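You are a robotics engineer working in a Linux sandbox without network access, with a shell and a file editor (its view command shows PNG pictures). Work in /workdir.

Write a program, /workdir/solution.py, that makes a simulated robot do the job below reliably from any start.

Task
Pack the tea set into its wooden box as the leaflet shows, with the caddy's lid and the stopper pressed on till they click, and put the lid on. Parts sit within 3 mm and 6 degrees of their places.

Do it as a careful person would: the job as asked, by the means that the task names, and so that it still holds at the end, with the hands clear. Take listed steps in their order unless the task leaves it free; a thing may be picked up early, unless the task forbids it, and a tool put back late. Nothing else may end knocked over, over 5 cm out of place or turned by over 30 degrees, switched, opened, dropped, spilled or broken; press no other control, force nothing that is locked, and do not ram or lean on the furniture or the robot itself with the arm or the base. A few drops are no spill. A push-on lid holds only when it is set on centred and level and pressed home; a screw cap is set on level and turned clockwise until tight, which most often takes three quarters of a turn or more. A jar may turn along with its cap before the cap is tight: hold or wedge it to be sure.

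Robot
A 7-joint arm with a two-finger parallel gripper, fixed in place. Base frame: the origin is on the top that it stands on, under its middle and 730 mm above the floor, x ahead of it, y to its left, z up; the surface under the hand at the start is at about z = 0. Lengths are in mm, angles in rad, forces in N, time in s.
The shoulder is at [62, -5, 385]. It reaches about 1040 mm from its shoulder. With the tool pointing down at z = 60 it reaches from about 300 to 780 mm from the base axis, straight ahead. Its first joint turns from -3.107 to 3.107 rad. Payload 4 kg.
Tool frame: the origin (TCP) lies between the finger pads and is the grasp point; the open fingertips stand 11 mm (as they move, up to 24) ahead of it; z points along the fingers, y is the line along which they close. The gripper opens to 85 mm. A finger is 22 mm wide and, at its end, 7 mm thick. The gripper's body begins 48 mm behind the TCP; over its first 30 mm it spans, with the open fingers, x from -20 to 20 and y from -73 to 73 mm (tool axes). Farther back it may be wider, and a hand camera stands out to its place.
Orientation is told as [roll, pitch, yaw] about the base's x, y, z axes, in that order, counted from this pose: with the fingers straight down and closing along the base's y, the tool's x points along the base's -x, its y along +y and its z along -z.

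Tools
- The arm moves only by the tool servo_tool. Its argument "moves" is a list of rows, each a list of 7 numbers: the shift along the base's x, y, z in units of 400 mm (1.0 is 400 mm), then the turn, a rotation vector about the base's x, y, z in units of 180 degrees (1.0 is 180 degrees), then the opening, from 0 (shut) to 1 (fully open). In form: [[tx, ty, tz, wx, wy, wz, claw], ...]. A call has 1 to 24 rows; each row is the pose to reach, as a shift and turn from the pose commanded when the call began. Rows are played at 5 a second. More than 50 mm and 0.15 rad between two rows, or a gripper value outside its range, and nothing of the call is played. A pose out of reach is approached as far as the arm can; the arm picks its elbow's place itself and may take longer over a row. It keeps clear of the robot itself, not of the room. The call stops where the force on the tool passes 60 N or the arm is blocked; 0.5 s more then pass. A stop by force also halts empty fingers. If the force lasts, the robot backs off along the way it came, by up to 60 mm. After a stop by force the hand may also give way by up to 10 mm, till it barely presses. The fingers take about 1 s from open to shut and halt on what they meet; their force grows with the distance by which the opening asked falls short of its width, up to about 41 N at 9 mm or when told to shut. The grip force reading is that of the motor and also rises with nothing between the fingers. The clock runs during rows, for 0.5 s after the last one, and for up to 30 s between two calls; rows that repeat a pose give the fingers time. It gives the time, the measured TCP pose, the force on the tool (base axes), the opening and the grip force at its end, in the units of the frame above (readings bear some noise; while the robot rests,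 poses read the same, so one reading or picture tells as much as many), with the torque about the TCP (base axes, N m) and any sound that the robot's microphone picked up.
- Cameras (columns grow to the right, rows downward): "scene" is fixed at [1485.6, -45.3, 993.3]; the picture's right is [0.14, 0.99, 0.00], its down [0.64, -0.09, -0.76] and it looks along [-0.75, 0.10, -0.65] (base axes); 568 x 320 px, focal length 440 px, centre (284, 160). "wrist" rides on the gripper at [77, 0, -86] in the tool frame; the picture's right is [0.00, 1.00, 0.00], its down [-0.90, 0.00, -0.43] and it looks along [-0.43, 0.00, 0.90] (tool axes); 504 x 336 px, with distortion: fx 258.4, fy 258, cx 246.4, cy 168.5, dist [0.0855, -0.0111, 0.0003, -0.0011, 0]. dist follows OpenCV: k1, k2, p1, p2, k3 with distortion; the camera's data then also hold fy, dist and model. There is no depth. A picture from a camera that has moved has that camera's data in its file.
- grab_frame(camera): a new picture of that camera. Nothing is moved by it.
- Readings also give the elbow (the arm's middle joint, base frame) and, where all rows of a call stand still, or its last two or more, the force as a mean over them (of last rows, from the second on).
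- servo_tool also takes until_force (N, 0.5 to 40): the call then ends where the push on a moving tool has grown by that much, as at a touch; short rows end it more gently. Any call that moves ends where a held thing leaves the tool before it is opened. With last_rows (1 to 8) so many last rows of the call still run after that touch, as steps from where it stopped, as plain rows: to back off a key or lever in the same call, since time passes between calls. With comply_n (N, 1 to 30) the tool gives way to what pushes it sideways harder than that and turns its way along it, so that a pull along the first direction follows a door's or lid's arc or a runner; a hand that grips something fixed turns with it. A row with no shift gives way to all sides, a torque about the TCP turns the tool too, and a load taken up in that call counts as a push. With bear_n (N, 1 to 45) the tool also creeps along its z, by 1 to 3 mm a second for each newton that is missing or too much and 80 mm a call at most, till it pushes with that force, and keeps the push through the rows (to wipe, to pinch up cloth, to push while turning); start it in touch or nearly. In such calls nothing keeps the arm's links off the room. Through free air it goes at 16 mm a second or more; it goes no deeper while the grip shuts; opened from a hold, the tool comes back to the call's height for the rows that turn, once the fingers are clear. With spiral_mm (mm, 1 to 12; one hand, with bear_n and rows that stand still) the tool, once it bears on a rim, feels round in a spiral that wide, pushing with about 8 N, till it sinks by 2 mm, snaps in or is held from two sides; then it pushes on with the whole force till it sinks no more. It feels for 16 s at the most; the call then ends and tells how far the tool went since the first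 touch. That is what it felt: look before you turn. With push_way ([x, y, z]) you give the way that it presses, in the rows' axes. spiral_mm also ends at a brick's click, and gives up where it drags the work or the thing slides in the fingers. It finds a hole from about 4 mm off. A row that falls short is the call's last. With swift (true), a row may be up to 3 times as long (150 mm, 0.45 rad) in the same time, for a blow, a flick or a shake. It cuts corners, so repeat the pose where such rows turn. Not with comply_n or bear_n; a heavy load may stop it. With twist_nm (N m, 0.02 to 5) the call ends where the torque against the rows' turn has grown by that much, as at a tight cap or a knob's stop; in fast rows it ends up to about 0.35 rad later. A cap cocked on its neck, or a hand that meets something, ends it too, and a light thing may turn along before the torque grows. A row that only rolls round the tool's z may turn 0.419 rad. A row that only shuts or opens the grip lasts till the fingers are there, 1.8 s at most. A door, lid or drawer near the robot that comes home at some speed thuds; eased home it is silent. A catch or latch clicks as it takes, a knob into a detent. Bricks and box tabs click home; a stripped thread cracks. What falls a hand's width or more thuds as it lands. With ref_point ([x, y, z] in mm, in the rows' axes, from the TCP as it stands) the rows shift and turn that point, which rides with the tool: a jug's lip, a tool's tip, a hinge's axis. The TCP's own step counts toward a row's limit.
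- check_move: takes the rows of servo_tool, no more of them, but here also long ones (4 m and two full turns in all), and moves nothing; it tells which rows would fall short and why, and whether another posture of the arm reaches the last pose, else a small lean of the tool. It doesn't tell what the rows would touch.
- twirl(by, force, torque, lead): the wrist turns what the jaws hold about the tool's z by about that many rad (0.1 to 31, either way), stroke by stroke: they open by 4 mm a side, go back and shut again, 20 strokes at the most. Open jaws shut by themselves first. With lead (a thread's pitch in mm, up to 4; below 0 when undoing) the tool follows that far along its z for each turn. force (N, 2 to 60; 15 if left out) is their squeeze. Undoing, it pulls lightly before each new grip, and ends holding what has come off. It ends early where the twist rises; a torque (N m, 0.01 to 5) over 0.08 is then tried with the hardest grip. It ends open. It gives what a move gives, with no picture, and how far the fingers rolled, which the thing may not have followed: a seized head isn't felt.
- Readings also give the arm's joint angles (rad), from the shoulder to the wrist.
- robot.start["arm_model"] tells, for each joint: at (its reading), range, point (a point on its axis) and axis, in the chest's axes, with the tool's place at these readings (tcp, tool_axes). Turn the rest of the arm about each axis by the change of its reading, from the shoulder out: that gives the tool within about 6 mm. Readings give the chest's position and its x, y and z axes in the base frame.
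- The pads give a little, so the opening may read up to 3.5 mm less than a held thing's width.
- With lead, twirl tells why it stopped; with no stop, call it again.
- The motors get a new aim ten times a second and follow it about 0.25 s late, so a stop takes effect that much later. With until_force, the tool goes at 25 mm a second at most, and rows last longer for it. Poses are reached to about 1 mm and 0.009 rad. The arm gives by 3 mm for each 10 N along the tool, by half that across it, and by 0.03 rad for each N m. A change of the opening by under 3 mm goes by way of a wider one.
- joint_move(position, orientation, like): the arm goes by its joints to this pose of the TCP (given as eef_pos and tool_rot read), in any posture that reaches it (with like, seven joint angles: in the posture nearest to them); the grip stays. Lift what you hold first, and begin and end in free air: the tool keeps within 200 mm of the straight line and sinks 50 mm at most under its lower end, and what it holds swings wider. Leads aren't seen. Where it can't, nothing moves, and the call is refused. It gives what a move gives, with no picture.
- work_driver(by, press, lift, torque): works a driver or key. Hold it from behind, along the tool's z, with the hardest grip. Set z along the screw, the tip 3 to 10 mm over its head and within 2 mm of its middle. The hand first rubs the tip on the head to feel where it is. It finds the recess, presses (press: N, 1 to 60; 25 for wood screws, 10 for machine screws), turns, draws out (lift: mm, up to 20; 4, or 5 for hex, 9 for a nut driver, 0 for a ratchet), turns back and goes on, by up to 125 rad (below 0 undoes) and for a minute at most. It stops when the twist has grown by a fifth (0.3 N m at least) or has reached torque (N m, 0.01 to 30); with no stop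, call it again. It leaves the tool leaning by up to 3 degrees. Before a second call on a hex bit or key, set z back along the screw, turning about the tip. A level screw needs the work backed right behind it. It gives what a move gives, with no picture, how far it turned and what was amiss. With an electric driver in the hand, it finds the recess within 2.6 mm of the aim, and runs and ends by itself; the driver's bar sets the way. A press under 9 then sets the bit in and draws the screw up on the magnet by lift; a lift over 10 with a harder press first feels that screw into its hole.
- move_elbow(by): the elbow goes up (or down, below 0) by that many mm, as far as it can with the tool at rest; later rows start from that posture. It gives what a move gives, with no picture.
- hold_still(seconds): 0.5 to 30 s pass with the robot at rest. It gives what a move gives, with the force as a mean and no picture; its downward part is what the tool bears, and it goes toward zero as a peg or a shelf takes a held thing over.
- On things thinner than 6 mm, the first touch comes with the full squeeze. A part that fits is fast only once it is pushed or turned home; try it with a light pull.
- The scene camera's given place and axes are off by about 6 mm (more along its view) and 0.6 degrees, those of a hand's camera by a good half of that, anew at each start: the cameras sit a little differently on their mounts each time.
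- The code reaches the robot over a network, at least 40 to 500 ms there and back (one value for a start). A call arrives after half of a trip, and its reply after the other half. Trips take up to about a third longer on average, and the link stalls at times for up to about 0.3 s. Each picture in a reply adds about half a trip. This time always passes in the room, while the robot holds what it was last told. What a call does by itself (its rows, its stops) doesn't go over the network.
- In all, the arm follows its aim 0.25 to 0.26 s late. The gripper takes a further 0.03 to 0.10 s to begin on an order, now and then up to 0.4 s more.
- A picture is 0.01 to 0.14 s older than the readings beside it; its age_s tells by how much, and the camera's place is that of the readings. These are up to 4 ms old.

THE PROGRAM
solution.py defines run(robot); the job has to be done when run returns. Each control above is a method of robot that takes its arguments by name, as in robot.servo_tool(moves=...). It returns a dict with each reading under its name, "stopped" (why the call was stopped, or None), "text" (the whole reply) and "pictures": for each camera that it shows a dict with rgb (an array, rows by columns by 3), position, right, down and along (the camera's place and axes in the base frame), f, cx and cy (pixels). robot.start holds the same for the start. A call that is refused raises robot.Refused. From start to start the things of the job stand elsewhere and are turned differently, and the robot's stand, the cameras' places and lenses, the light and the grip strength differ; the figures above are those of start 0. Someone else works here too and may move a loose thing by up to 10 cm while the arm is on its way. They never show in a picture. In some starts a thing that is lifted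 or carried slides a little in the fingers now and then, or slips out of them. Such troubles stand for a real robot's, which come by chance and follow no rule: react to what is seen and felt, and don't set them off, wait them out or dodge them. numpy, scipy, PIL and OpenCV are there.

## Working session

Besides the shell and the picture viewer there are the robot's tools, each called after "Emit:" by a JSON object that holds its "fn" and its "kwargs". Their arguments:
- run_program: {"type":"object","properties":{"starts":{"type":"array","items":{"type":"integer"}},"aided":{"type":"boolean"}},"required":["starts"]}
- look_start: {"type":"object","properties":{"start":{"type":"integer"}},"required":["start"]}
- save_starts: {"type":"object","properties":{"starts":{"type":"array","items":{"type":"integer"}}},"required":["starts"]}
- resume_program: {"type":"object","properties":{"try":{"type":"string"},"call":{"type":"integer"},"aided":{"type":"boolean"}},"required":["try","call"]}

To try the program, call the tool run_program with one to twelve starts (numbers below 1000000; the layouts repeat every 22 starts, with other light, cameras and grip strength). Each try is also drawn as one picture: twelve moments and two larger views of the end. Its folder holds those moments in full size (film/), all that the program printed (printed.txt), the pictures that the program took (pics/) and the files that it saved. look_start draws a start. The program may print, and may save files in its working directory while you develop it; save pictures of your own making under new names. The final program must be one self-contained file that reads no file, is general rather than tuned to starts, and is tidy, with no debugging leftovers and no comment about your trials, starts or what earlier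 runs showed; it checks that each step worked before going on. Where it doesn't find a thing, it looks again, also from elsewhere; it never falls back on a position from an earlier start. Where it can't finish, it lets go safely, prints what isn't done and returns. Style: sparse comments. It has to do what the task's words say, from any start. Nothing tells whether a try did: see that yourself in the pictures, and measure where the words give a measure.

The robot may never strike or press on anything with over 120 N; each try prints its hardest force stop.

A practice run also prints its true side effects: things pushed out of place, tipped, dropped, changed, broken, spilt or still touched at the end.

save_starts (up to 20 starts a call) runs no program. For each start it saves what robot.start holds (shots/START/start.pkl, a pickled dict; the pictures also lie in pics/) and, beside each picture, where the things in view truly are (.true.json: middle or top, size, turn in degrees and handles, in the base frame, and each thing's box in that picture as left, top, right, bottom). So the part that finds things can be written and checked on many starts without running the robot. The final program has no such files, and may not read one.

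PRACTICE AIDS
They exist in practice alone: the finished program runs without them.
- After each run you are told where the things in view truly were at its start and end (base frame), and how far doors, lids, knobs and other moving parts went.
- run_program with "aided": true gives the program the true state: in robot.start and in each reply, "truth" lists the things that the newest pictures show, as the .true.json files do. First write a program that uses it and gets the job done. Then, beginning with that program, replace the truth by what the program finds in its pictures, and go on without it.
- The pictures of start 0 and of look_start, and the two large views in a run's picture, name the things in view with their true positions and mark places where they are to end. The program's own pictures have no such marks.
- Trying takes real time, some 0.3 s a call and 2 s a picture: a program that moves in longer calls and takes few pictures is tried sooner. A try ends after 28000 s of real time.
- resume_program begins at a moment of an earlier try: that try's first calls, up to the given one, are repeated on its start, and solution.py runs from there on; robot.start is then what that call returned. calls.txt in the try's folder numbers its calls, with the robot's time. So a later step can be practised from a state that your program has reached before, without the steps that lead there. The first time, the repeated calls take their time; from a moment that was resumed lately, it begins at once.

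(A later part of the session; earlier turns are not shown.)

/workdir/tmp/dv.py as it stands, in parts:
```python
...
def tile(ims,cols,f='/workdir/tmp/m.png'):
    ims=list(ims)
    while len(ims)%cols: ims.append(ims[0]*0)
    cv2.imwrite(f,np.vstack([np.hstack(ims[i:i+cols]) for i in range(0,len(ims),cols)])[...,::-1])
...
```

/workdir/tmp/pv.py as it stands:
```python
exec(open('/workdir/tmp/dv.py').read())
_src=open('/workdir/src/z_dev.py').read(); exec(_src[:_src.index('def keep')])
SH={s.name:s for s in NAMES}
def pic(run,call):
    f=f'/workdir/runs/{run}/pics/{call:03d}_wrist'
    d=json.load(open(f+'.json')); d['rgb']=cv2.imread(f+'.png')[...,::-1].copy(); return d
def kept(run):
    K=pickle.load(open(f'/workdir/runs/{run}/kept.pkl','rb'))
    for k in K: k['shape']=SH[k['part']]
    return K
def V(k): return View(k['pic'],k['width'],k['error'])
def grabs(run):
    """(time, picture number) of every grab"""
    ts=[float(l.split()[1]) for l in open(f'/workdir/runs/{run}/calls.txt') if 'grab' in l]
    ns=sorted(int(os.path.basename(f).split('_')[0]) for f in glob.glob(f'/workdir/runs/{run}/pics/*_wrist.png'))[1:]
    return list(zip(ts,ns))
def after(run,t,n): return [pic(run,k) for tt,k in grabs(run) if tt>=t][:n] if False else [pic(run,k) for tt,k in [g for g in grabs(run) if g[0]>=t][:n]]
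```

Emit:
{"fn": "run_program", "kwargs": {"starts": [66,72,76,78,80,85,67,83], "aided": true}}

```text
start 66: the program ran to its end; ended at 782 s after 432 calls; force stops 0; side effects: none; picture: runs/026_start66/film.png
truly, at the start (base frame, mm): wooden tea set box middle [388.0, 100.0, 67.0], turned -60.0 degrees; black lacquer caddy middle [578.0, -80.0, 25.0], turned 135.0 degrees; blue and white napkin tube middle [607.0, 173.0, 26.0], turned -136.0 degrees; pale inner tray middle [275.0, 420.0, 17.0], turned 130.0 degrees; green sweets gourd middle [696.0, -45.0, 36.0], turned -116.0 degrees; brown whisk tube middle [734.0, -238.0, 29.0], turned -55.0 degrees; travel tea bowl middle [656.0, -136.0, 35.0], turned 135.0 degrees; small bamboo whisk middle [767.0, -9.0, 47.0], turned -46.0 degrees; bamboo tea scoop middle [539.0, -161.0, 17.0], turned 135.0 degrees; wooden box lid middle [131.0, 298.0, 21.0], turned 130.0 degrees; yellow incense case middle [501.0, 291.0, 9.0], turned -38.0 degrees; black caddy lid middle [682.0, 62.0, 14.0], turned 75.0 degrees; straw stopper middle [772.0, 76.0, 13.0], turned 152.0 degrees; tea set leaflet middle [334.0, -286.0, 133.0], turned 126.0 degrees; red utensil tray middle [631.0, -69.0, 7.0], turned 135.0 degrees
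truly, at the end (base frame, mm): wooden tea set box middle [388.0, 100.0, 67.0], turned -60.0 degrees; black lacquer caddy middle [578.0, -80.0, 25.0], turned 135.0 degrees; blue and white napkin tube middle [607.0, 173.0, 26.0], turned -136.0 degrees; green sweets gourd middle [696.0, -45.0, 36.0], turned -116.0 degrees; brown whisk tube middle [734.0, -238.0, 29.0], turned -55.0 degrees; small bamboo whisk middle [767.0, -9.0, 47.0], turned -46.0 degrees; bamboo tea scoop middle [539.0, -161.0, 17.0], turned 135.0 degrees; wooden box lid middle [389.0, 99.0, 145.0], turned -61.0 degrees; yellow incense case middle [501.0, 291.0, 9.0], turned -38.0 degrees; black caddy lid middle [682.0, 62.0, 14.0], turned 75.0 degrees; straw stopper middle [772.0, 76.0, 13.0], turned 152.0 degrees; red utensil tray middle [631.0, -69.0, 7.0], turned 135.0 degrees
[184] Trying again: TEST drop.
[222] Trying again: the bowl is no longer where it was.
[294] Trying again: TEST drop.
[432] Trying again: TEST drop.
[479] Trying again: TEST drop.
[624] Trying again: TEST drop.
[685] Trying again: TEST drop.
[782] The tea set is packed and the lid is on.

start 72: the program ran to its end; ended at 736 s after 498 calls; force stops 0; side effects: none; picture: runs/026_start72/film.png
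truly, at the start (base frame, mm): wooden tea set box middle [435.0, 264.0, 67.0], turned -119.0 degrees; black lacquer caddy middle [583.0, 104.0, 25.0], turned -178.0 degrees; blue and white napkin tube middle [761.0, 136.0, 26.0], turned 112.0 degrees; pale inner tray middle [238.0, 514.0, 17.0], turned 135.0 degrees; green sweets gourd middle [792.0, -45.0, 32.0], turned -143.0 degrees; brown whisk tube middle [695.0, -156.0, 29.0], turned 75.0 degrees; travel tea bowl middle [620.0, -30.0, 35.0], turned 135.0 degrees; small bamboo whisk middle [655.0, 62.0, 47.0], turned 135.0 degrees; bamboo tea scoop middle [504.0, -55.0, 17.0], turned 135.0 degrees; wooden box lid middle [105.0, 381.0, 21.0], turned 135.0 degrees; yellow incense case middle [706.0, 105.0, 13.0], turned -75.0 degrees; black caddy lid middle [200.0, 139.0, 10.0], turned 168.0 degrees; straw stopper middle [511.0, 45.0, 17.0], turned 77.0 degrees; tea set leaflet middle [337.0, -205.0, 133.0], turned 134.0 degrees; red utensil tray middle [595.0, 37.0, 7.0], turned 135.0 degrees
truly, at the end (base frame, mm): wooden tea set box middle [435.0, 264.0, 67.0], turned -119.0 degrees; black lacquer caddy middle [583.0, 104.0, 25.0], turned -178.0 degrees; blue and white napkin tube middle [761.0, 136.0, 26.0], turned 112.0 degrees; green sweets gourd middle [792.0, -45.0, 32.0], turned -143.0 degrees; brown whisk tube middle [695.0, -156.0, 29.0], turned 75.0 degrees; small bamboo whisk middle [655.0, 62.0, 47.0], turned 135.0 degrees; bamboo tea scoop middle [504.0, -55.0, 17.0], turned 135.0 degrees; wooden box lid middle [435.0, 263.0, 145.0], turned -119.0 degrees; yellow incense case middle [706.0, 105.0, 13.0], turned -75.0 degrees; black caddy lid middle [200.0, 139.0, 10.0], turned 168.0 degrees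; straw stopper middle [511.0, 45.0, 17.0], turned 77.0 degrees; red utensil tray middle [595.0, 37.0, 7.0], turned 135.0 degrees
[157] Trying again: TEST drop.
[202] Trying again: TEST drop.
[358] Trying again: TEST drop.
[413] Trying again: TEST drop.
[538] Trying again: the box lid is no longer where it was.
[604] Trying again: TEST drop.
[658] Trying again: TEST drop.
[736] The tea set is packed and the lid is on.

start 76: the program ran to its end; ended at 903 s after 466 calls; force stops 0; side effects: none; picture: runs/026_start76/film.png
truly, at the start (base frame, mm): wooden tea set box middle [247.0, -143.0, 67.0], turned 84.0 degrees; black lacquer caddy middle [303.0, -397.0, 25.0], turned 23.0 degrees; blue and white napkin tube middle [520.0, -249.0, 26.0], turned -14.0 degrees; pale inner tray middle [432.0, 145.0, 17.0], turned 90.0 degrees; green sweets gourd middle [455.0, -632.0, 32.0], turned -98.0 degrees; brown whisk tube middle [456.0, -548.0, 33.0], turned 165.0 degrees; travel tea bowl middle [317.0, -510.0, 35.0], turned 90.0 degrees; small bamboo whisk middle [155.0, -324.0, 43.0], turned -135.0 degrees; bamboo tea scoop middle [217.0, -446.0, 17.0], turned 90.0 degrees; wooden box lid middle [244.0, 145.0, 21.0], turned 90.0 degrees; yellow incense case middle [452.0, -184.0, 9.0], turned -162.0 degrees; black caddy lid middle [297.0, -658.0, 10.0], turned 38.0 degrees; straw stopper middle [382.0, -37.0, 13.0], turned -39.0 degrees; red utensil tray middle [347.0, -445.0, 7.0], turned 90.0 degrees
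truly, at the end (base frame, mm): wooden tea set box middle [247.0, -143.0, 67.0], turned 84.0 degrees; black lacquer caddy middle [303.0, -397.0, 25.0], turned 23.0 degrees; blue and white napkin tube middle [520.0, -249.0, 26.0], turned -14.0 degrees; green sweets gourd middle [455.0, -632.0, 32.0], turned -98.0 degrees; brown whisk tube middle [456.0, -548.0, 33.0], turned 165.0 degrees; small bamboo whisk middle [155.0, -324.0, 43.0], turned -135.0 degrees; bamboo tea scoop middle [217.0, -446.0, 17.0], turned 90.0 degrees; wooden box lid middle [247.0, -143.0, 145.0], turned 84.0 degrees; yellow incense case middle [452.0, -184.0, 9.0], turned -162.0 degrees; black caddy lid middle [297.0, -658.0, 10.0], turned 38.0 degrees; straw stopper middle [382.0, -37.0, 13.0], turned -39.0 degrees; tea set leaflet middle [-9.0, -377.0, 133.0], turned 90.0 degrees
[187] Trying again: TEST drop.
[256] Trying again: TEST drop.
[412] Trying again: TEST drop.
[488] Trying again: TEST drop.
[687] Trying again: TEST drop.
[769] Trying again: TEST drop.
[903] The tea set is packed and the lid is on.

start 78: the program ran to its end; ended at 843 s after 481 calls; force stops 0; side effects: none; picture: runs/026_start78/film.png
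truly, at the start (base frame, mm): wooden tea set box middle [328.0, 203.0, 67.0], turned -128.0 degrees; black lacquer caddy middle [582.0, 272.0, 21.0], turned -179.0 degrees; blue and white napkin tube middle [495.0, 328.0, 26.0], turned 41.0 degrees; pale inner tray middle [208.0, 547.0, 17.0], turned 135.0 degrees; green sweets gourd middle [423.0, 381.0, 32.0], turned 167.0 degrees; brown whisk tube middle [716.0, 114.0, 33.0], turned 78.0 degrees; travel tea bowl middle [780.0, -62.0, 31.0], turned 133.0 degrees; small bamboo whisk middle [434.0, 102.0, 43.0], turned 59.0 degrees; bamboo tea scoop middle [504.0, -55.0, 17.0], turned 135.0 degrees; wooden box lid middle [75.0, 413.0, 21.0], turned 135.0 degrees; yellow incense case middle [593.0, 101.0, 13.0], turned -110.0 degrees; black caddy lid middle [493.0, 76.0, 14.0], turned 135.0 degrees; straw stopper middle [521.0, -16.0, 17.0], turned -66.0 degrees; red lid tray middle [137.0, 476.0, 7.0], turned 135.0 degrees
truly, at the end (base frame, mm): wooden tea set box middle [328.0, 203.0, 67.0], turned -128.0 degrees; black lacquer caddy middle [582.0, 272.0, 21.0], turned -179.0 degrees; blue and white napkin tube middle [495.0, 328.0, 26.0], turned 41.0 degrees; green sweets gourd middle [423.0, 381.0, 32.0], turned 167.0 degrees; brown whisk tube middle [716.0, 114.0, 33.0], turned 78.0 degrees; small bamboo whisk middle [434.0, 102.0, 43.0], turned 59.0 degrees; bamboo tea scoop middle [504.0, -55.0, 17.0], turned 135.0 degrees; wooden box lid middle [327.0, 203.0, 145.0], turned -129.0 degrees; yellow incense case middle [593.0, 101.0, 13.0], turned -110.0 degrees; black caddy lid middle [493.0, 76.0, 14.0], turned 135.0 degrees; straw stopper middle [521.0, -16.0, 17.0], turned -66.0 degrees
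[183] Trying again: a move was cut short (stopped in row 8: the held thing left the tool; the commanded pose is now the measured one).
[238] Trying again: TEST drop.
[391] Trying again: TEST drop.
[458] Trying again: TEST drop.
[521] Trying again: a move was cut short (stopped in row 8: the held thing left the tool; the commanded pose is now the measured one).
[685] Trying again: TEST drop.
[749] Trying again: TEST drop.
[843] The tea set is packed and the lid is on.

start 80: the program ran to its end; ended at 705 s after 472 calls; force stops 0; side effects: none; picture: runs/026_start80/film.png
truly, at the start (base frame, mm): wooden tea set box middle [402.0, 217.0, 67.0], turned -136.0 degrees; black lacquer caddy middle [277.0, 69.0, 21.0], turned -129.0 degrees; blue and white napkin tube middle [782.0, -86.0, 26.0], turned 36.0 degrees; pale inner tray middle [276.0, 492.0, 17.0], turned 133.0 degrees; green sweets gourd middle [459.0, 401.0, 32.0], turned 24.0 degrees; brown whisk tube middle [715.0, 109.0, 33.0], turned 76.0 degrees; travel tea bowl middle [661.0, -78.0, 35.0], turned 137.0 degrees; small bamboo whisk middle [716.0, -7.0, 47.0], turned 166.0 degrees; bamboo tea scoop middle [545.0, -107.0, 17.0], turned 137.0 degrees; wooden box lid middle [138.0, 365.0, 21.0], turned 133.0 degrees; yellow incense case middle [612.0, 42.0, 13.0], turned 163.0 degrees; black caddy lid middle [509.0, 14.0, 14.0], turned 104.0 degrees; straw stopper middle [609.0, 229.0, 13.0], turned -121.0 degrees; red utensil tray middle [634.0, -12.0, 7.0], turned 137.0 degrees; tea set leaflet middle [320.0, -200.0, 133.0], turned 136.0 degrees
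truly, at the end (base frame, mm): wooden tea set box middle [402.0, 217.0, 67.0], turned -136.0 degrees; black lacquer caddy middle [277.0, 69.0, 21.0], turned -129.0 degrees; blue and white napkin tube middle [782.0, -86.0, 26.0], turned 36.0 degrees; green sweets gourd middle [459.0, 401.0, 32.0], turned 24.0 degrees; brown whisk tube middle [715.0, 109.0, 33.0], turned 76.0 degrees; small bamboo whisk middle [716.0, -7.0, 47.0], turned 166.0 degrees; bamboo tea scoop middle [552.0, -93.0, 13.0], turned 116.0 degrees; wooden box lid middle [403.0, 216.0, 145.0], turned -136.0 degrees; yellow incense case middle [612.0, 42.0, 13.0], turned 163.0 degrees; black caddy lid middle [509.0, 14.0, 14.0], turned 104.0 degrees; straw stopper middle [609.0, 229.0, 13.0], turned -121.0 degrees; red lid tray middle [202.0, 425.0, 7.0], turned 133.0 degrees
truly, parts that move: red gift box inner wall turns from 90 (shut) to 0 (open) degrees: 0 at the start, 0 to 0 on the way, 0 at the end
[168] Trying again: TEST drop.
[217] Trying again: TEST drop.
[247] Trying again: the scoop had to be found anew.
[393] Trying again: TEST drop.
[437] Trying again: TEST drop.
[569] Trying again: TEST drop.
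[627] Trying again: TEST drop.
[705] The tea set is packed and the lid is on.

start 85: the program ran to its end; ended at 673 s after 460 calls; force stops 0; side effects: none; picture: runs/026_start85/film.png
truly, at the start (base frame, mm): wooden tea set box middle [393.0, 67.0, 67.0], turned 59.0 degrees; black lacquer caddy middle [578.0, -80.0, 25.0], turned 135.0 degrees; blue and white napkin tube middle [633.0, -230.0, 30.0], turned 141.0 degrees; pale inner tray middle [267.0, 418.0, 17.0], turned 133.0 degrees; green sweets gourd middle [596.0, 187.0, 32.0], turned -76.0 degrees; brown whisk tube middle [831.0, -176.0, 29.0], turned 93.0 degrees; travel tea bowl middle [656.0, -136.0, 35.0], turned 135.0 degrees; small bamboo whisk middle [807.0, -61.0, 47.0], turned -57.0 degrees; bamboo tea scoop middle [539.0, -161.0, 17.0], turned 135.0 degrees; wooden box lid middle [130.0, 290.0, 21.0], turned 133.0 degrees; yellow incense case middle [643.0, 11.0, 13.0], turned -168.0 degrees; black caddy lid middle [485.0, 252.0, 10.0], turned 37.0 degrees; straw stopper middle [472.0, -76.0, 17.0], turned -15.0 degrees; tea set leaflet middle [363.0, -279.0, 133.0], turned 133.0 degrees; red utensil tray middle [631.0, -69.0, 7.0], turned 135.0 degrees
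truly, at the end (base frame, mm): wooden tea set box middle [393.0, 67.0, 67.0], turned 59.0 degrees; black lacquer caddy middle [578.0, -80.0, 25.0], turned 135.0 degrees; blue and white napkin tube middle [633.0, -230.0, 30.0], turned 141.0 degrees; green sweets gourd middle [596.0, 187.0, 32.0], turned -76.0 degrees; brown whisk tube middle [831.0, -176.0, 29.0], turned 93.0 degrees; small bamboo whisk middle [807.0, -61.0, 47.0], turned -57.0 degrees; bamboo tea scoop middle [539.0, -161.0, 17.0], turned 135.0 degrees; wooden box lid middle [394.0, 65.0, 145.0], turned 59.0 degrees; yellow incense case middle [643.0, 11.0, 13.0], turned -168.0 degrees; black caddy lid middle [485.0, 252.0, 10.0], turned 37.0 degrees; straw stopper middle [472.0, -76.0, 17.0], turned -15.0 degrees; red utensil tray middle [631.0, -69.0, 7.0], turned 135.0 degrees
truly, parts that move: red gift box inner wall turns from 90 (shut) to 0 (open) degrees: 0 at the start, 0 to 0 on the way, 0 at the end
[153] Trying again: TEST drop.
[198] Trying again: TEST drop.
[240] Trying again: the bowl slid in the fingers.
[360] Trying again: TEST drop.
[410] Trying again: TEST drop.
[538] Trying again: a move was cut short (stopped in row 7: the held thing left the tool; the commanded pose is now the measured one).
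[593] Trying again: TEST drop.
[673] The tea set is packed and the lid is on.

start 67: the program ran to its end; ended at 2301 s after 1299 calls; force stops 0; side effects: none; picture: runs/026_start67/film.png
truly, at the start (base frame, mm): wooden tea set box middle [392.0, 115.0, 67.0], turned 130.0 degrees; black lacquer caddy middle [613.0, -44.0, 25.0], turned 135.0 degrees; blue and white napkin tube middle [758.0, 161.0, 26.0], turned -131.0 degrees; pale inner tray middle [295.0, 454.0, 17.0], turned 132.0 degrees; green sweets gourd middle [485.0, 361.0, 32.0], turned 39.0 degrees; brown whisk tube middle [631.0, 86.0, 33.0], turned 110.0 degrees; travel tea bowl middle [831.0, -102.0, 33.0], turned -141.0 degrees; small bamboo whisk middle [692.0, -67.0, 47.0], turned 65.0 degrees; bamboo tea scoop middle [574.0, -126.0, 17.0], turned 135.0 degrees; wooden box lid middle [156.0, 328.0, 21.0], turned 132.0 degrees; yellow incense case middle [574.0, 183.0, 9.0], turned 124.0 degrees; black caddy lid middle [563.0, 5.0, 14.0], turned 135.0 degrees; straw stopper middle [701.0, 132.0, 13.0], turned 141.0 degrees; red utensil tray middle [666.0, -34.0, 7.0], turned 135.0 degrees
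truly, at the end (base frame, mm): wooden tea set box middle [392.0, 115.0, 67.0], turned 130.0 degrees; black lacquer caddy middle [613.0, -44.0, 25.0], turned 135.0 degrees; blue and white napkin tube middle [758.0, 161.0, 26.0], turned -131.0 degrees; pale inner tray middle [295.0, 454.0, 17.0], turned 132.0 degrees; green sweets gourd middle [485.0, 361.0, 32.0], turned 39.0 degrees; brown whisk tube middle [631.0, 86.0, 33.0], turned 110.0 degrees; travel tea bowl middle [776.0, -81.0, 41.0], turned -161.0 degrees; small bamboo whisk middle [692.0, -67.0, 47.0], turned 65.0 degrees; bamboo tea scoop middle [574.0, -126.0, 17.0], turned 135.0 degrees; wooden box lid middle [156.0, 328.0, 21.0], turned 132.0 degrees; yellow incense case middle [574.0, 183.0, 9.0], turned 124.0 degrees; black caddy lid middle [563.0, 5.0, 14.0], turned 135.0 degrees; straw stopper middle [700.0, 132.0, 14.0], turned 141.0 degrees; tea set leaflet middle [380.0, -245.0, 133.0], turned 143.0 degrees; orange staff t-shirt middle [727.0, -466.0, 10.0], its own corners (two of the hem, then the upper outer ends) [[647.0, -609.0, 9.0], [582.0, -544.0, 8.0], [618.0, -436.0, 10.0], [759.0, -576.0, 10.0]], the middle of its top edge [598.0, -596.0, 2.0], 28% lying open
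[174] Trying again: TEST drop.
[225] Trying again: TEST drop.
[602] Trying again: the bowl is nowhere to be seen.
[1026] Trying again: the bowl is nowhere to be seen.
[1448] Trying again: the bowl is nowhere to be seen.
[1873] Trying again: the bowl is nowhere to be seen.
Traceback (most recent call last):
  File "solution.py", line 2010, in run
    _run(robot)
    ~~~~^^^^^^^
  File "solution.py", line 1944, in run
    packer.run()
    ~~~~~~~~~~^^
  File "solution.py", line 1921, in run
    self.carry_out(step)
    ~~~~~~~~~~~~~~^^^^^^
  File "solution.py", line 2043, in carry_out
    _carry(self, step)
    ~~~~~~^^^^^^^^^^^^
  File "solution.py", line 1929, in carry_out
    self.pack(step)
    ~~~~~~~~~^^^^^^
  File "solution.py", line 1864, in pack
    self.check_neighbours(part, self.locate(part))
                                ~~~~~~~~~~~^^^^^^
  File "solution.py", line 1440, in locate
    self.survey()
    ~~~~~~~~~~~^^
  File "solution.py", line 1388, in survey
    views = self.views_from(poses)
  File "solution.py", line 1362, in views_from
    self.travel(pose)
    ~~~~~~~~~~~^^^^^^
  File "solution.py", line 1335, in travel
    if excess < (1.1 if self.held else 0.8) and arm.can_follow(path) and arm.cruise(path):
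                                                                         ~~~~~~~~~~^^^^^^
  File "solution.py", line 920, in cruise
    self.follow(leg)
    ~~~~~~~~~~~^^^^^
  File "solution.py", line 912, in follow
    self.play(paced(self.aim, path, stride, slowest))
    ~~~~~~~~~^^^^^^^^^^^^^^^^^^^^^^^^^^^^^^^^^^^^^^^^
  File "solution.py", line 896, in play
    self.reading = self.robot.servo_tool(moves=self.rows(part), **options)
                   ~~~~~~~~~~~~~~~~~~~~~^^^^^^^^^^^^^^^^^^^^^^^^^^^^^^^^^^
  File "solution.py", line 1998, in call
    if self.time > LIMIT: raise RuntimeError("dev time limit")
                          ^^^^^^^^^^^^^^^^^^^^^^^^^^^^^^^^^^^^
RuntimeError: dev time limit

start 83: the program ran to its end; ended at 822 s after 472 calls; force stops 0; side effects: none; picture: runs/026_start83/film.png
truly, at the start (base frame, mm): wooden tea set box middle [420.0, 63.0, 67.0], turned 130.0 degrees; black lacquer caddy middle [648.0, -80.0, 25.0], turned 135.0 degrees; blue and white napkin tube middle [774.0, 123.0, 26.0], turned -2.0 degrees; pale inner tray middle [322.0, 453.0, 17.0], turned 138.0 degrees; green sweets gourd middle [676.0, 140.0, 32.0], turned 35.0 degrees; brown whisk tube middle [808.0, -264.0, 29.0], turned 119.0 degrees; travel tea bowl middle [907.0, -115.0, 31.0], turned -49.0 degrees; small bamboo whisk middle [590.0, 166.0, 43.0], turned -129.0 degrees; bamboo tea scoop middle [610.0, -161.0, 17.0], turned 135.0 degrees; wooden box lid middle [197.0, 314.0, 21.0], turned 138.0 degrees; yellow incense case middle [769.0, -2.0, 13.0], turned -21.0 degrees; black caddy lid middle [599.0, -30.0, 14.0], turned 135.0 degrees; straw stopper middle [701.0, -52.0, 17.0], turned 111.0 degrees; red lid tray middle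 [256.0, 379.0, 7.0], turned 138.0 degrees
truly, at the end (base frame, mm): wooden tea set box middle [420.0, 63.0, 67.0], turned 130.0 degrees; black lacquer caddy middle [648.0, -80.0, 25.0], turned 135.0 degrees; blue and white napkin tube middle [774.0, 123.0, 26.0], turned -2.0 degrees; green sweets gourd middle [676.0, 140.0, 32.0], turned 35.0 degrees; brown whisk tube middle [808.0, -264.0, 29.0], turned 119.0 degrees; small bamboo whisk middle [590.0, 166.0, 43.0], turned -129.0 degrees; bamboo tea scoop middle [610.0, -161.0, 17.0], turned 135.0 degrees; wooden box lid middle [422.0, 63.0, 145.0], turned 130.0 degrees; yellow incense case middle [769.0, -2.0, 13.0], turned -21.0 degrees; black caddy lid middle [599.0, -30.0, 14.0], turned 135.0 degrees; straw stopper middle [701.0, -52.0, 17.0], turned 111.0 degrees; tea set leaflet middle [379.0, -242.0, 133.0], turned 130.0 degrees; red utensil tray middle [701.0, -69.0, 7.0], turned 135.0 degrees
[181] Trying again: TEST drop.
[229] Trying again: TEST drop.
[520] Trying again: TEST drop.
[567] Trying again: TEST drop.
[693] Trying again: TEST drop.
[739] Trying again: TEST drop.
[822] The tea set is packed and the lid is on.
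```

```bash
cd /workdir; cp old/final_025.py solution.py; export OMP_NUM_THREADS=1; awk -F'[][ ]' '$2>=215 && $2<=400' runs/026_start67/log.txt | grep -v route | cut -c1-220 | head -60
```

```text
[215 #124]       ELBOW [462.8, -82.5, 469.5] [-0.188, 1.377, -0.26, 0.52, 0.168, 1.119, 0.616]
[215 #125]   gripped 4.9 36.4 [ 3.94  2.57 -0.  ]
[217 #126]       ELBOW [462.8, -83.1, 477.1] [-0.194, 1.356, -0.264, 0.522, 0.162, 1.143, 0.618]
[217 #127]   watch [-1.31  0.98  1.03  0.61  1.2   0.18] 0.99
[217 #127]       truth-est [ 0.08 -1.68 -0.33] tilt 2 1.6
[220 #128] DROP bowl 68.29 15.94
[225 #131] PRINT Trying again: TEST drop.
[236 #138]   track box [ 0.05  0.03 -0.   -0.02] 1.0
[236 #138]   track box [-0.01 -0.   -0.   -0.  ] 1.0
[244 #144]   track bowl [ 1.51 -1.08 -0.   -0.01] 0.09
[244 #144]       truth-est [-53.93  10.85   9.76] tilt 43 1.4
[244 #144]   find bowl [(np.float64(0.93), 765.0, -85.0), (np.float64(0.43), 771.0, -115.0), (np.float64(0.36), 797.0, -93.0)]
[263 #155]   track bowl [-0.68  0.36 -0.    0.  ] 0.43
[263 #155]       truth-est [11.68  3.4   5.75] tilt 43 0.0
[263 #155]   find bowl [(np.float64(0.88), 764.0, -85.0), (np.float64(0.52), 748.0, -94.0), (np.float64(0.43), 766.0, -60.0)]
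[263 #155]   loosened bowl [764.42 -84.53   3.52] 0.44 [765.93 -79.18   2.52] 6.52 0.46
[284 #166]   stances [0.28, 0.32, 0.22]
[284 #166]   loosened bowl [765.81 -84.65   3.96] 0.28 [771.21 -84.19   5.18] 6.62 0.36
[284 #166]   loosened bowl [813.77 -82.86  42.96] 0.32 [812.74 -80.92  40.68] 72.79 0.41
[284 #166]   loosened bowl [765.2  -84.48  66.5 ] 0.22 [764.95 -82.36  68.55] 176.04 0.26
[284 #166]       truth-est [-7.51  3.07 -9.67] tilt 43 75.7
[307 #173]   track bowl [-0.21 -0.57 -0.    0.  ] 0.47
[307 #173]       truth-est [11.79  4.11  5.75] tilt 43 0.0
[307 #173]   find bowl [(np.float64(0.89), 765.0, -86.0), (np.float64(0.44), 755.0, -111.0), (np.float64(0.38), 774.0, -52.0)]
[307 #173]   loosened bowl [764.25 -85.1    3.78] 0.46 [765.28 -79.5    1.41] 5.73 0.52
[330 #185]   stances [0.3, 0.35, 0.2]
[330 #185]   loosened bowl [764.94 -85.12   3.87] 0.3 [772.21 -82.61   4.25] 7.8 0.31
[330 #185]   loosened bowl [805.11 -62.64  42.91] 0.35 [804.67 -62.21  44.01] 74.18 0.37
[330 #185]   loosened bowl [764.23 -84.97  66.54] 0.2 [763.43 -83.96  66.57] 178.17 0.23
[330 #185]       truth-est [-2.99 -3.12 -9.79] tilt 43 75.4
```

```bash
cd /workdir; export OMP_NUM_THREADS=1; python3 - <<'E'
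exec(open('/workdir/tmp/pv.py').read())
ims=after('026_start67',228,8)
tile([p['rgb'] for p in ims],4)
E
```

```text
(no output)
```

View /workdir/tmp/m.png

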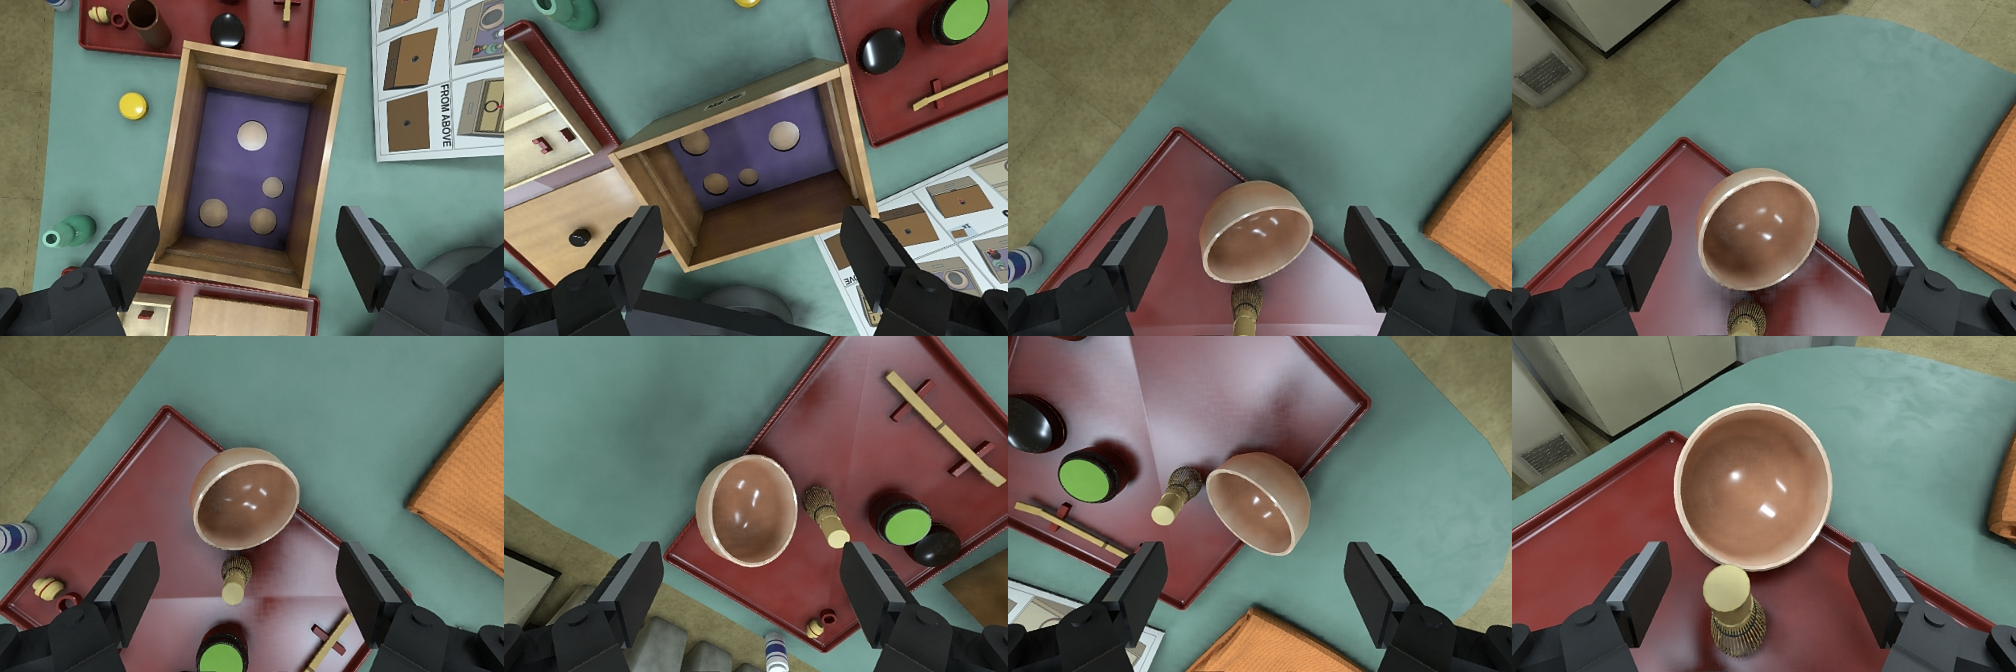

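```bash
cd /workdir; cat src/c_view.py | sed -n 95,230p; grep -n "stance_of\|\.lying\|lean_of" src/[a-y]_*.py
```

```text
    def project(self, points):
        return self.pixels((points - self.eye) @ self.pose[:3, :3])

    @staticmethod
    def sample(pixels, image):
        return cv2.remap(image, pixels.astype(np.float32), None, cv2.INTER_LINEAR)

    def shows(self, pixels):
        column, row = np.moveaxis(np.clip(np.round(pixels), 0, self.size - 1).astype(int), -1, 0)
        return self.clear[row, column] > 0

    def share(self, shape, pose):
        """How much of the shape is in view."""
        return self.shows(self.project(apply(pose, shape.points))).mean()

    def outline(self, shape, pose):
        """The shape's edge points in view, with their pixels and the edges' normals there."""
        edges = shape.edges(apply(inverse(pose), self.eye))
        points = apply(pose, edges[:, :3])
        pixels = self.project(points)
        along = unit(self.project(points + 0.2 * edges[:, 3:] @ pose[:3, :3].T) - pixels)
        seen = self.shows(pixels)
        return points[seen], pixels[seen], along[seen, ::-1] * (1, -1)

    def nearest_edges(self, pixels, normals, reach):
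        """For each pixel, how far along its normal the picture's edge lies, and how strong it is."""
        steps = np.arange(-reach - 1, reach + 1.01, 0.5)
        line = pixels[:, None] + steps[None, :, None] * normals[:, None]
        sideways = (normals[:, ::-1] * (1, -1))[:, None]
        colour = sum(self.sample(line + k * sideways, self.roots) for k in (-1, 0, 1)) / 3
        slope, steps = norm(colour[:, 2:] - colour[:, :-2]), steps[1:-1]
        peak = (slope[:, 1:-1] >= slope[:, :-2]) & (slope[:, 1:-1] > slope[:, 2:])
        rows = np.arange(len(pixels))
        best = np.argmax(peak * slope[:, 1:-1] * np.exp(-0.7 * (steps[1:-1] / reach) ** 2), 1) + 1
        before, top, after = slope[rows, best - 1], slope[rows, best], slope[rows, best + 1]
        between = 0.25 * (before - after) / np.minimum(before - 2 * top + after, -1e-6)
        return steps[best] + np.clip(between, -0.5, 0.5), top * peak[rows, best - 1]


def edge_evidence(view, shape, pose, reach):
    """Offsets of the picture's edges from the shape's, their weights, and how motion changes them."""
    points, pixels, normals = view.outline(shape, pose)
    if not len(points):
        return points, np.zeros(0), np.zeros(0), np.zeros((0, 3))
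    offsets, strength = view.nearest_edges(pixels, normals, reach)
    gradient = np.stack([((view.project(points + 0.1 * axis) - pixels) * normals).sum(1) * 10
                         for axis in np.eye(3)], 1)
    return points, offsets, np.clip((strength - 0.1) / 0.5, 0, 1), gradient


def robust_solve(jacobian, offsets, weights, scale, slack, moved):
    """Least squares that discounts outliers and keeps moved + step within about slack."""
    step = np.zeros(len(slack))
    for _ in range(5):
        w = weights / (1 + ((offsets - jacobian @ step) / scale) ** 2) / 1.5
        step = np.linalg.solve((jacobian.T * w) @ jacobian + np.diag(slack ** -2.0),
                               (jacobian.T * w) @ offsets - moved / slack ** 2)
    return step


def fit(views, shape, pose, slack, axes=None, reaches=(5, 3.5, 2.5, 1.5, 1.5)):
    """Refines a pose. Slack is its uncertainty along and about the given axes (else level ones at its foot).

    Also gives the share of the outline that the pictures bear out.
    """
    axes = shift(*pose[:3, 3]) if axes is None else axes
    slack, moved, start = np.array(slack, float), np.zeros(6), inverse(axes) @ pose
    for reach in reaches:
        evidence = [edge_evidence(view, shape, pose, reach) for view in views]
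        points, offsets, weights, gradient = (np.concatenate(column) for column in zip(*evidence))
        if len(points) < 8:
            return pose, 0.0
        gradient, lever = gradient @ axes[:3, :3], apply(inverse(axes), points) - moved[:3]
        jacobian = np.c_[gradient, np.cross(lever, gradient)]
        step = robust_solve(jacobian, offsets, weights, 0.3 * reach, slack, moved)
        moved = moved + step
        pose = axes @ nudged(np.eye(4), moved) @ start
    return pose, float(np.mean(np.sqrt(weights) * (np.abs(offsets - jacobian @ step) < 1)))


def edge_scores(view, shape, poses):
    """For many poses of like aspect: how much of the outline lies on edges, and how much is in view."""
    edges = shape.edges(apply(inverse(poses[0]), view.eye))
    edges = edges[::len(edges) // 120 + 1]
    turned = poses[:, :3, :3].transpose(0, 2, 1)
    points = edges[:, :3] @ turned + poses[:, None, :3, 3]
    pixels = view.project(points)
    along = 1.5 * unit(view.project(points + 0.2 * edges[:, 3:] @ turned) - pixels)
    across, lengthwise = (norm(view.sample(pixels + way, view.roots) - view.sample(pixels - way, view.roots))
                          for way in (along[..., ::-1] * (1, -1), along))
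    seen = view.shows(pixels)
    return (np.tanh(np.maximum(across - lengthwise, 0)) * seen).sum(1), seen.sum(1)


def seek(views, shape, pose, spans, slack, axes=None, spacing=1.5):
    """Like fit, but first tries all over a range of poses; spans are its half widths."""
    axes = shift(*pose[:3, 3]) if axes is None else axes
    lever = norm(apply(inverse(axes) @ pose, shape.points)).mean()
    sizes = spacing / np.array([1, 1, 1, lever, lever, lever])
    counts = np.round(np.array(spans) / sizes)
    cells = np.stack(np.meshgrid(*[np.arange(-n, n + 1) for n in counts]), -1).reshape(-1, 6)
    cells = cells[np.argsort(norm(cells))]
    motions = np.tile(np.eye(4), (len(cells), 1, 1))
    motions[:, :3, :3] = Rotation.from_rotvec(cells[:, 3:] * sizes[3:]).as_matrix()
    motions[:, :3, 3] = cells[:, :3] * sizes[:3]
    poses = axes @ motions @ inverse(axes) @ pose
    met, seen = np.sum([edge_scores(view, shape, poses) for view in views], 0)
    scores = met / (seen + 0.2 * seen.max() + 1)
    found = [fit(views, shape, pose, slack, axes)]
    for _ in range(4):
        best = np.argmax(scores)
        other, support = fit(views, shape, poses[best], slack, axes @ motions[best])
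        found.append((other, support - 0.05))
        scores[norm(cells - cells[best]) < 2.5] = -1
    return max(found, key=lambda result: result[1])


def calibrate(views, box):
    """Finds the box's pose together with the error of the camera's mount."""
    slack = np.array([20, 20, 0.2, 1e-4, 1e-4, 0.2, 4, 4, 4, 0.01, 0.01, 0.01])
    error, moved = inverse(views[0].given) @ views[0].pose, np.zeros(12)
    for reach in (9, 7, 5, 3.5, 2.5, 1.5, 1.5, 1.5):
        rows = []
        for view in views:
            points, offsets, weights, gradient = edge_evidence(view, BOX, box, reach)
            axes = view.pose[:3, :3]
            rows.append(np.c_[offsets, weights, gradient, np.cross(points - box[:3, 3], gradient),
                              -gradient @ axes, -np.cross(points - view.eye, gradient) @ axes])
        rows = np.vstack(rows)
        step = robust_solve(rows[:, 2:], rows[:, 0], rows[:, 1], 0.3 * reach, slack, moved)
        box, error, moved = nudged(box, step), error @ nudged(np.eye(4), step[6:]), moved + step
        for view in views:
            view.correct(error)
    return box, error, float(np.mean((rows[:, 1] > 0) & (np.abs(rows[:, 0]) < 1)))


src/a_base.py:65:def lean_of(pose):
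src/b_shapes.py:21:        self.lying = raised(tipped[np.argmin(depths)], min(depths))
src/d_find.py:133:    return ([spot], [spot @ turn(z=yaw) @ part.lying for yaw in np.arange(18) * PI / 9],
src/f_plan.py:34:def stance_of(pose):
src/f_plan.py:36:    return int(round(lean_of(pose) / (PI / 2)))
src/f_plan.py:76:    if not part.spins or stance_of(pose) != 1:
src/f_plan.py:79:    level = shift(*pose[:3, 3]) @ turn(z=np.arctan2(pose[1, 2], pose[0, 2])) @ turn(y=lean_of(pose))
src/f_plan.py:161:        ways_up = {stance_of(source), stance_of(goals[0])}
src/g_look.py:20:    log("  loosened", shape.name, pose[:3, 3], support, other[:3, 3], np.degrees(lean_of(other)), better)
src/g_look.py:21:    unclear = shape.radius < 40 and not close and lean_of(other) > 0.04
src/g_look.py:130:        if pose is not None and lean_of(pose) < 0.01:
src/g_look.py:199:        resting = [max((seek(views, part, pose, (span, span, 0, 0, 0, 0.15 * (stance_of(pose) == 1)),
src/g_look.py:207:        best = max(resting + loose, key=lambda result: result[1] + 0.03 * (stance_of(result[0]) == 0))
src/h_pack.py:177:            stance = stance_of(self.poses[part])
```

```bash
cd /workdir; grep -n "scoop" runs/026_start80/log.txt | cut -c1-200 | head -20; cat tmp/dv.py | head -30; grep -h "DROP" runs/026*/log.txt | awk '{print $4,$5,$6,$7}' | tr '\n' ';'
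```

```text
36:[63 #59]   find scoop [(np.float64(1.52), 546.0, -108.0), (np.float64(1.37), 544.0, -106.0), (np.float64(1.05), 581.0, -140.0)]
55:[140 #85]     near scoop 126 0.98 [-0.92  0.04]
63:[150 #89]     near scoop 35 0.97 [-0.8   0.28]
88:[189 #118]     near scoop 101 0.5 [1.22 4.26]
97:[201 #122]     near scoop 28 0.32 [-1.41  0.83]
102:[205 #125]     near scoop 30 0.43 [ 0.51 -0.37]
121:[240 #150]     near scoop 92 0.29 [ 3.32 -0.68]
125:[247 #157]   track scoop [ 5.49  1.1   0.   -2.6 ] 0.21
127:[247 #157]   find scoop [(np.float64(1.23), 553.0, -94.0), (np.float64(1.15), 552.0, -92.0), (np.float64(0.93), 532.0, -50.0)]
128:[247 #157]   loosened scoop [552.99 -93.6   11.95] 0.76 [552.24 -93.82   8.99] 4.62 0.93
129:[247 #157] PRINT Trying again: the scoop had to be found anew.
import sys,glob,pickle,json,os
exec(''.join(open(f).read() for f in sorted(glob.glob('/workdir/src/[a-y]_*.py'))))
np.set_printoptions(precision=2,suppress=True,linewidth=160)
def P(x,y,z=0,yaw=0): return shift(x,y,z)@turn(z=np.radians(yaw))
def crop(v,shape,pose,size=300,label='',pad=12,box=None):
    pts,px,n=v.outline(shape,pose); allp=v.project(apply(pose,shape.points))
    c=(allp.min(0)+allp.max(0))/2; h=min((allp.max(0)-allp.min(0)).max()/2+pad,260); k=size/(2*h)
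    M=np.array([[k,0,size/2-k*c[0]],[0,k,size/2-k*c[1]]])
    im=cv2.warpAffine(v.image*(.6+.4*v.clear[...,None]).astype(np.float32),M,(size,size),flags=cv2.INTER_CUBIC).clip(0,255).astype(np.uint8)
    for p in px: cv2.circle(im,tuple(np.round((k*p+M[:,2])*8).astype(int)),8,(255,0,255),-1,cv2.LINE_AA,3)
    cv2.putText(im,label,(3,14),0,.45,(255,255,0),1,cv2.LINE_AA); return im
def tile(ims,cols,f='/workdir/tmp/m.png'):
    ims=list(ims)
    while len(ims)%cols: ims.append(ims[0]*0)
    cv2.imwrite(f,np.vstack([np.hstack(ims[i:i+cols]) for i in range(0,len(ims),cols)])[...,::-1])
def desc(p): return f"{p[:3,3]} yaw {np.degrees(yaw_of(p)):.2f} axis {np.degrees(p[:2,2])}"
bowl 55.52 6.98 ;bowl 33.39 10.93 ;inner tray 47.73 22.28;inner tray 84.66 12.69;box lid 55.01 1.57;box lid 71.96 7.76;bowl 78.78 20.38 ;bowl 68.29 15.94 ;bowl 44.52 7.74 ;bowl 85.93 14.22 ;inner tray 73.2 0.18;inner tray 86.13 3.02;box lid 102.81 6.22;box lid 76.35 19.05;bowl 30.33 20.34 ;bowl 105.66 19.48 ;inner tray 78.9 4.59;inner tray 93.11 21.8;box lid 73.69 11.37;box lid 71.3 2.79;bowl 47.68 3.7 ;inner tray 98.68 0.12;inner tray 85.63 8.22;box lid 108.5 2.64;box lid 52.91 13.52;bowl 84.17 5.7 ;bowl 110.23 2.24 ;inner tray 59.41 7.99;inner tray 52.43 19.23;box lid 56.1 2.03;box lid 60.68 21.88;bowl 66.19 3.21 ;bowl 94.36 1.18 ;inner tray 66.62 15.6;inner tray 34.64 12.12;box lid 111.24 5.23;box lid 45.88 6.01;bowl 75.07 18.54 ;bowl 41.16 13.68 ;inner tray 59.29 3.89;inner tray 55.12 24.14;box lid 103.82 6.71;
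```

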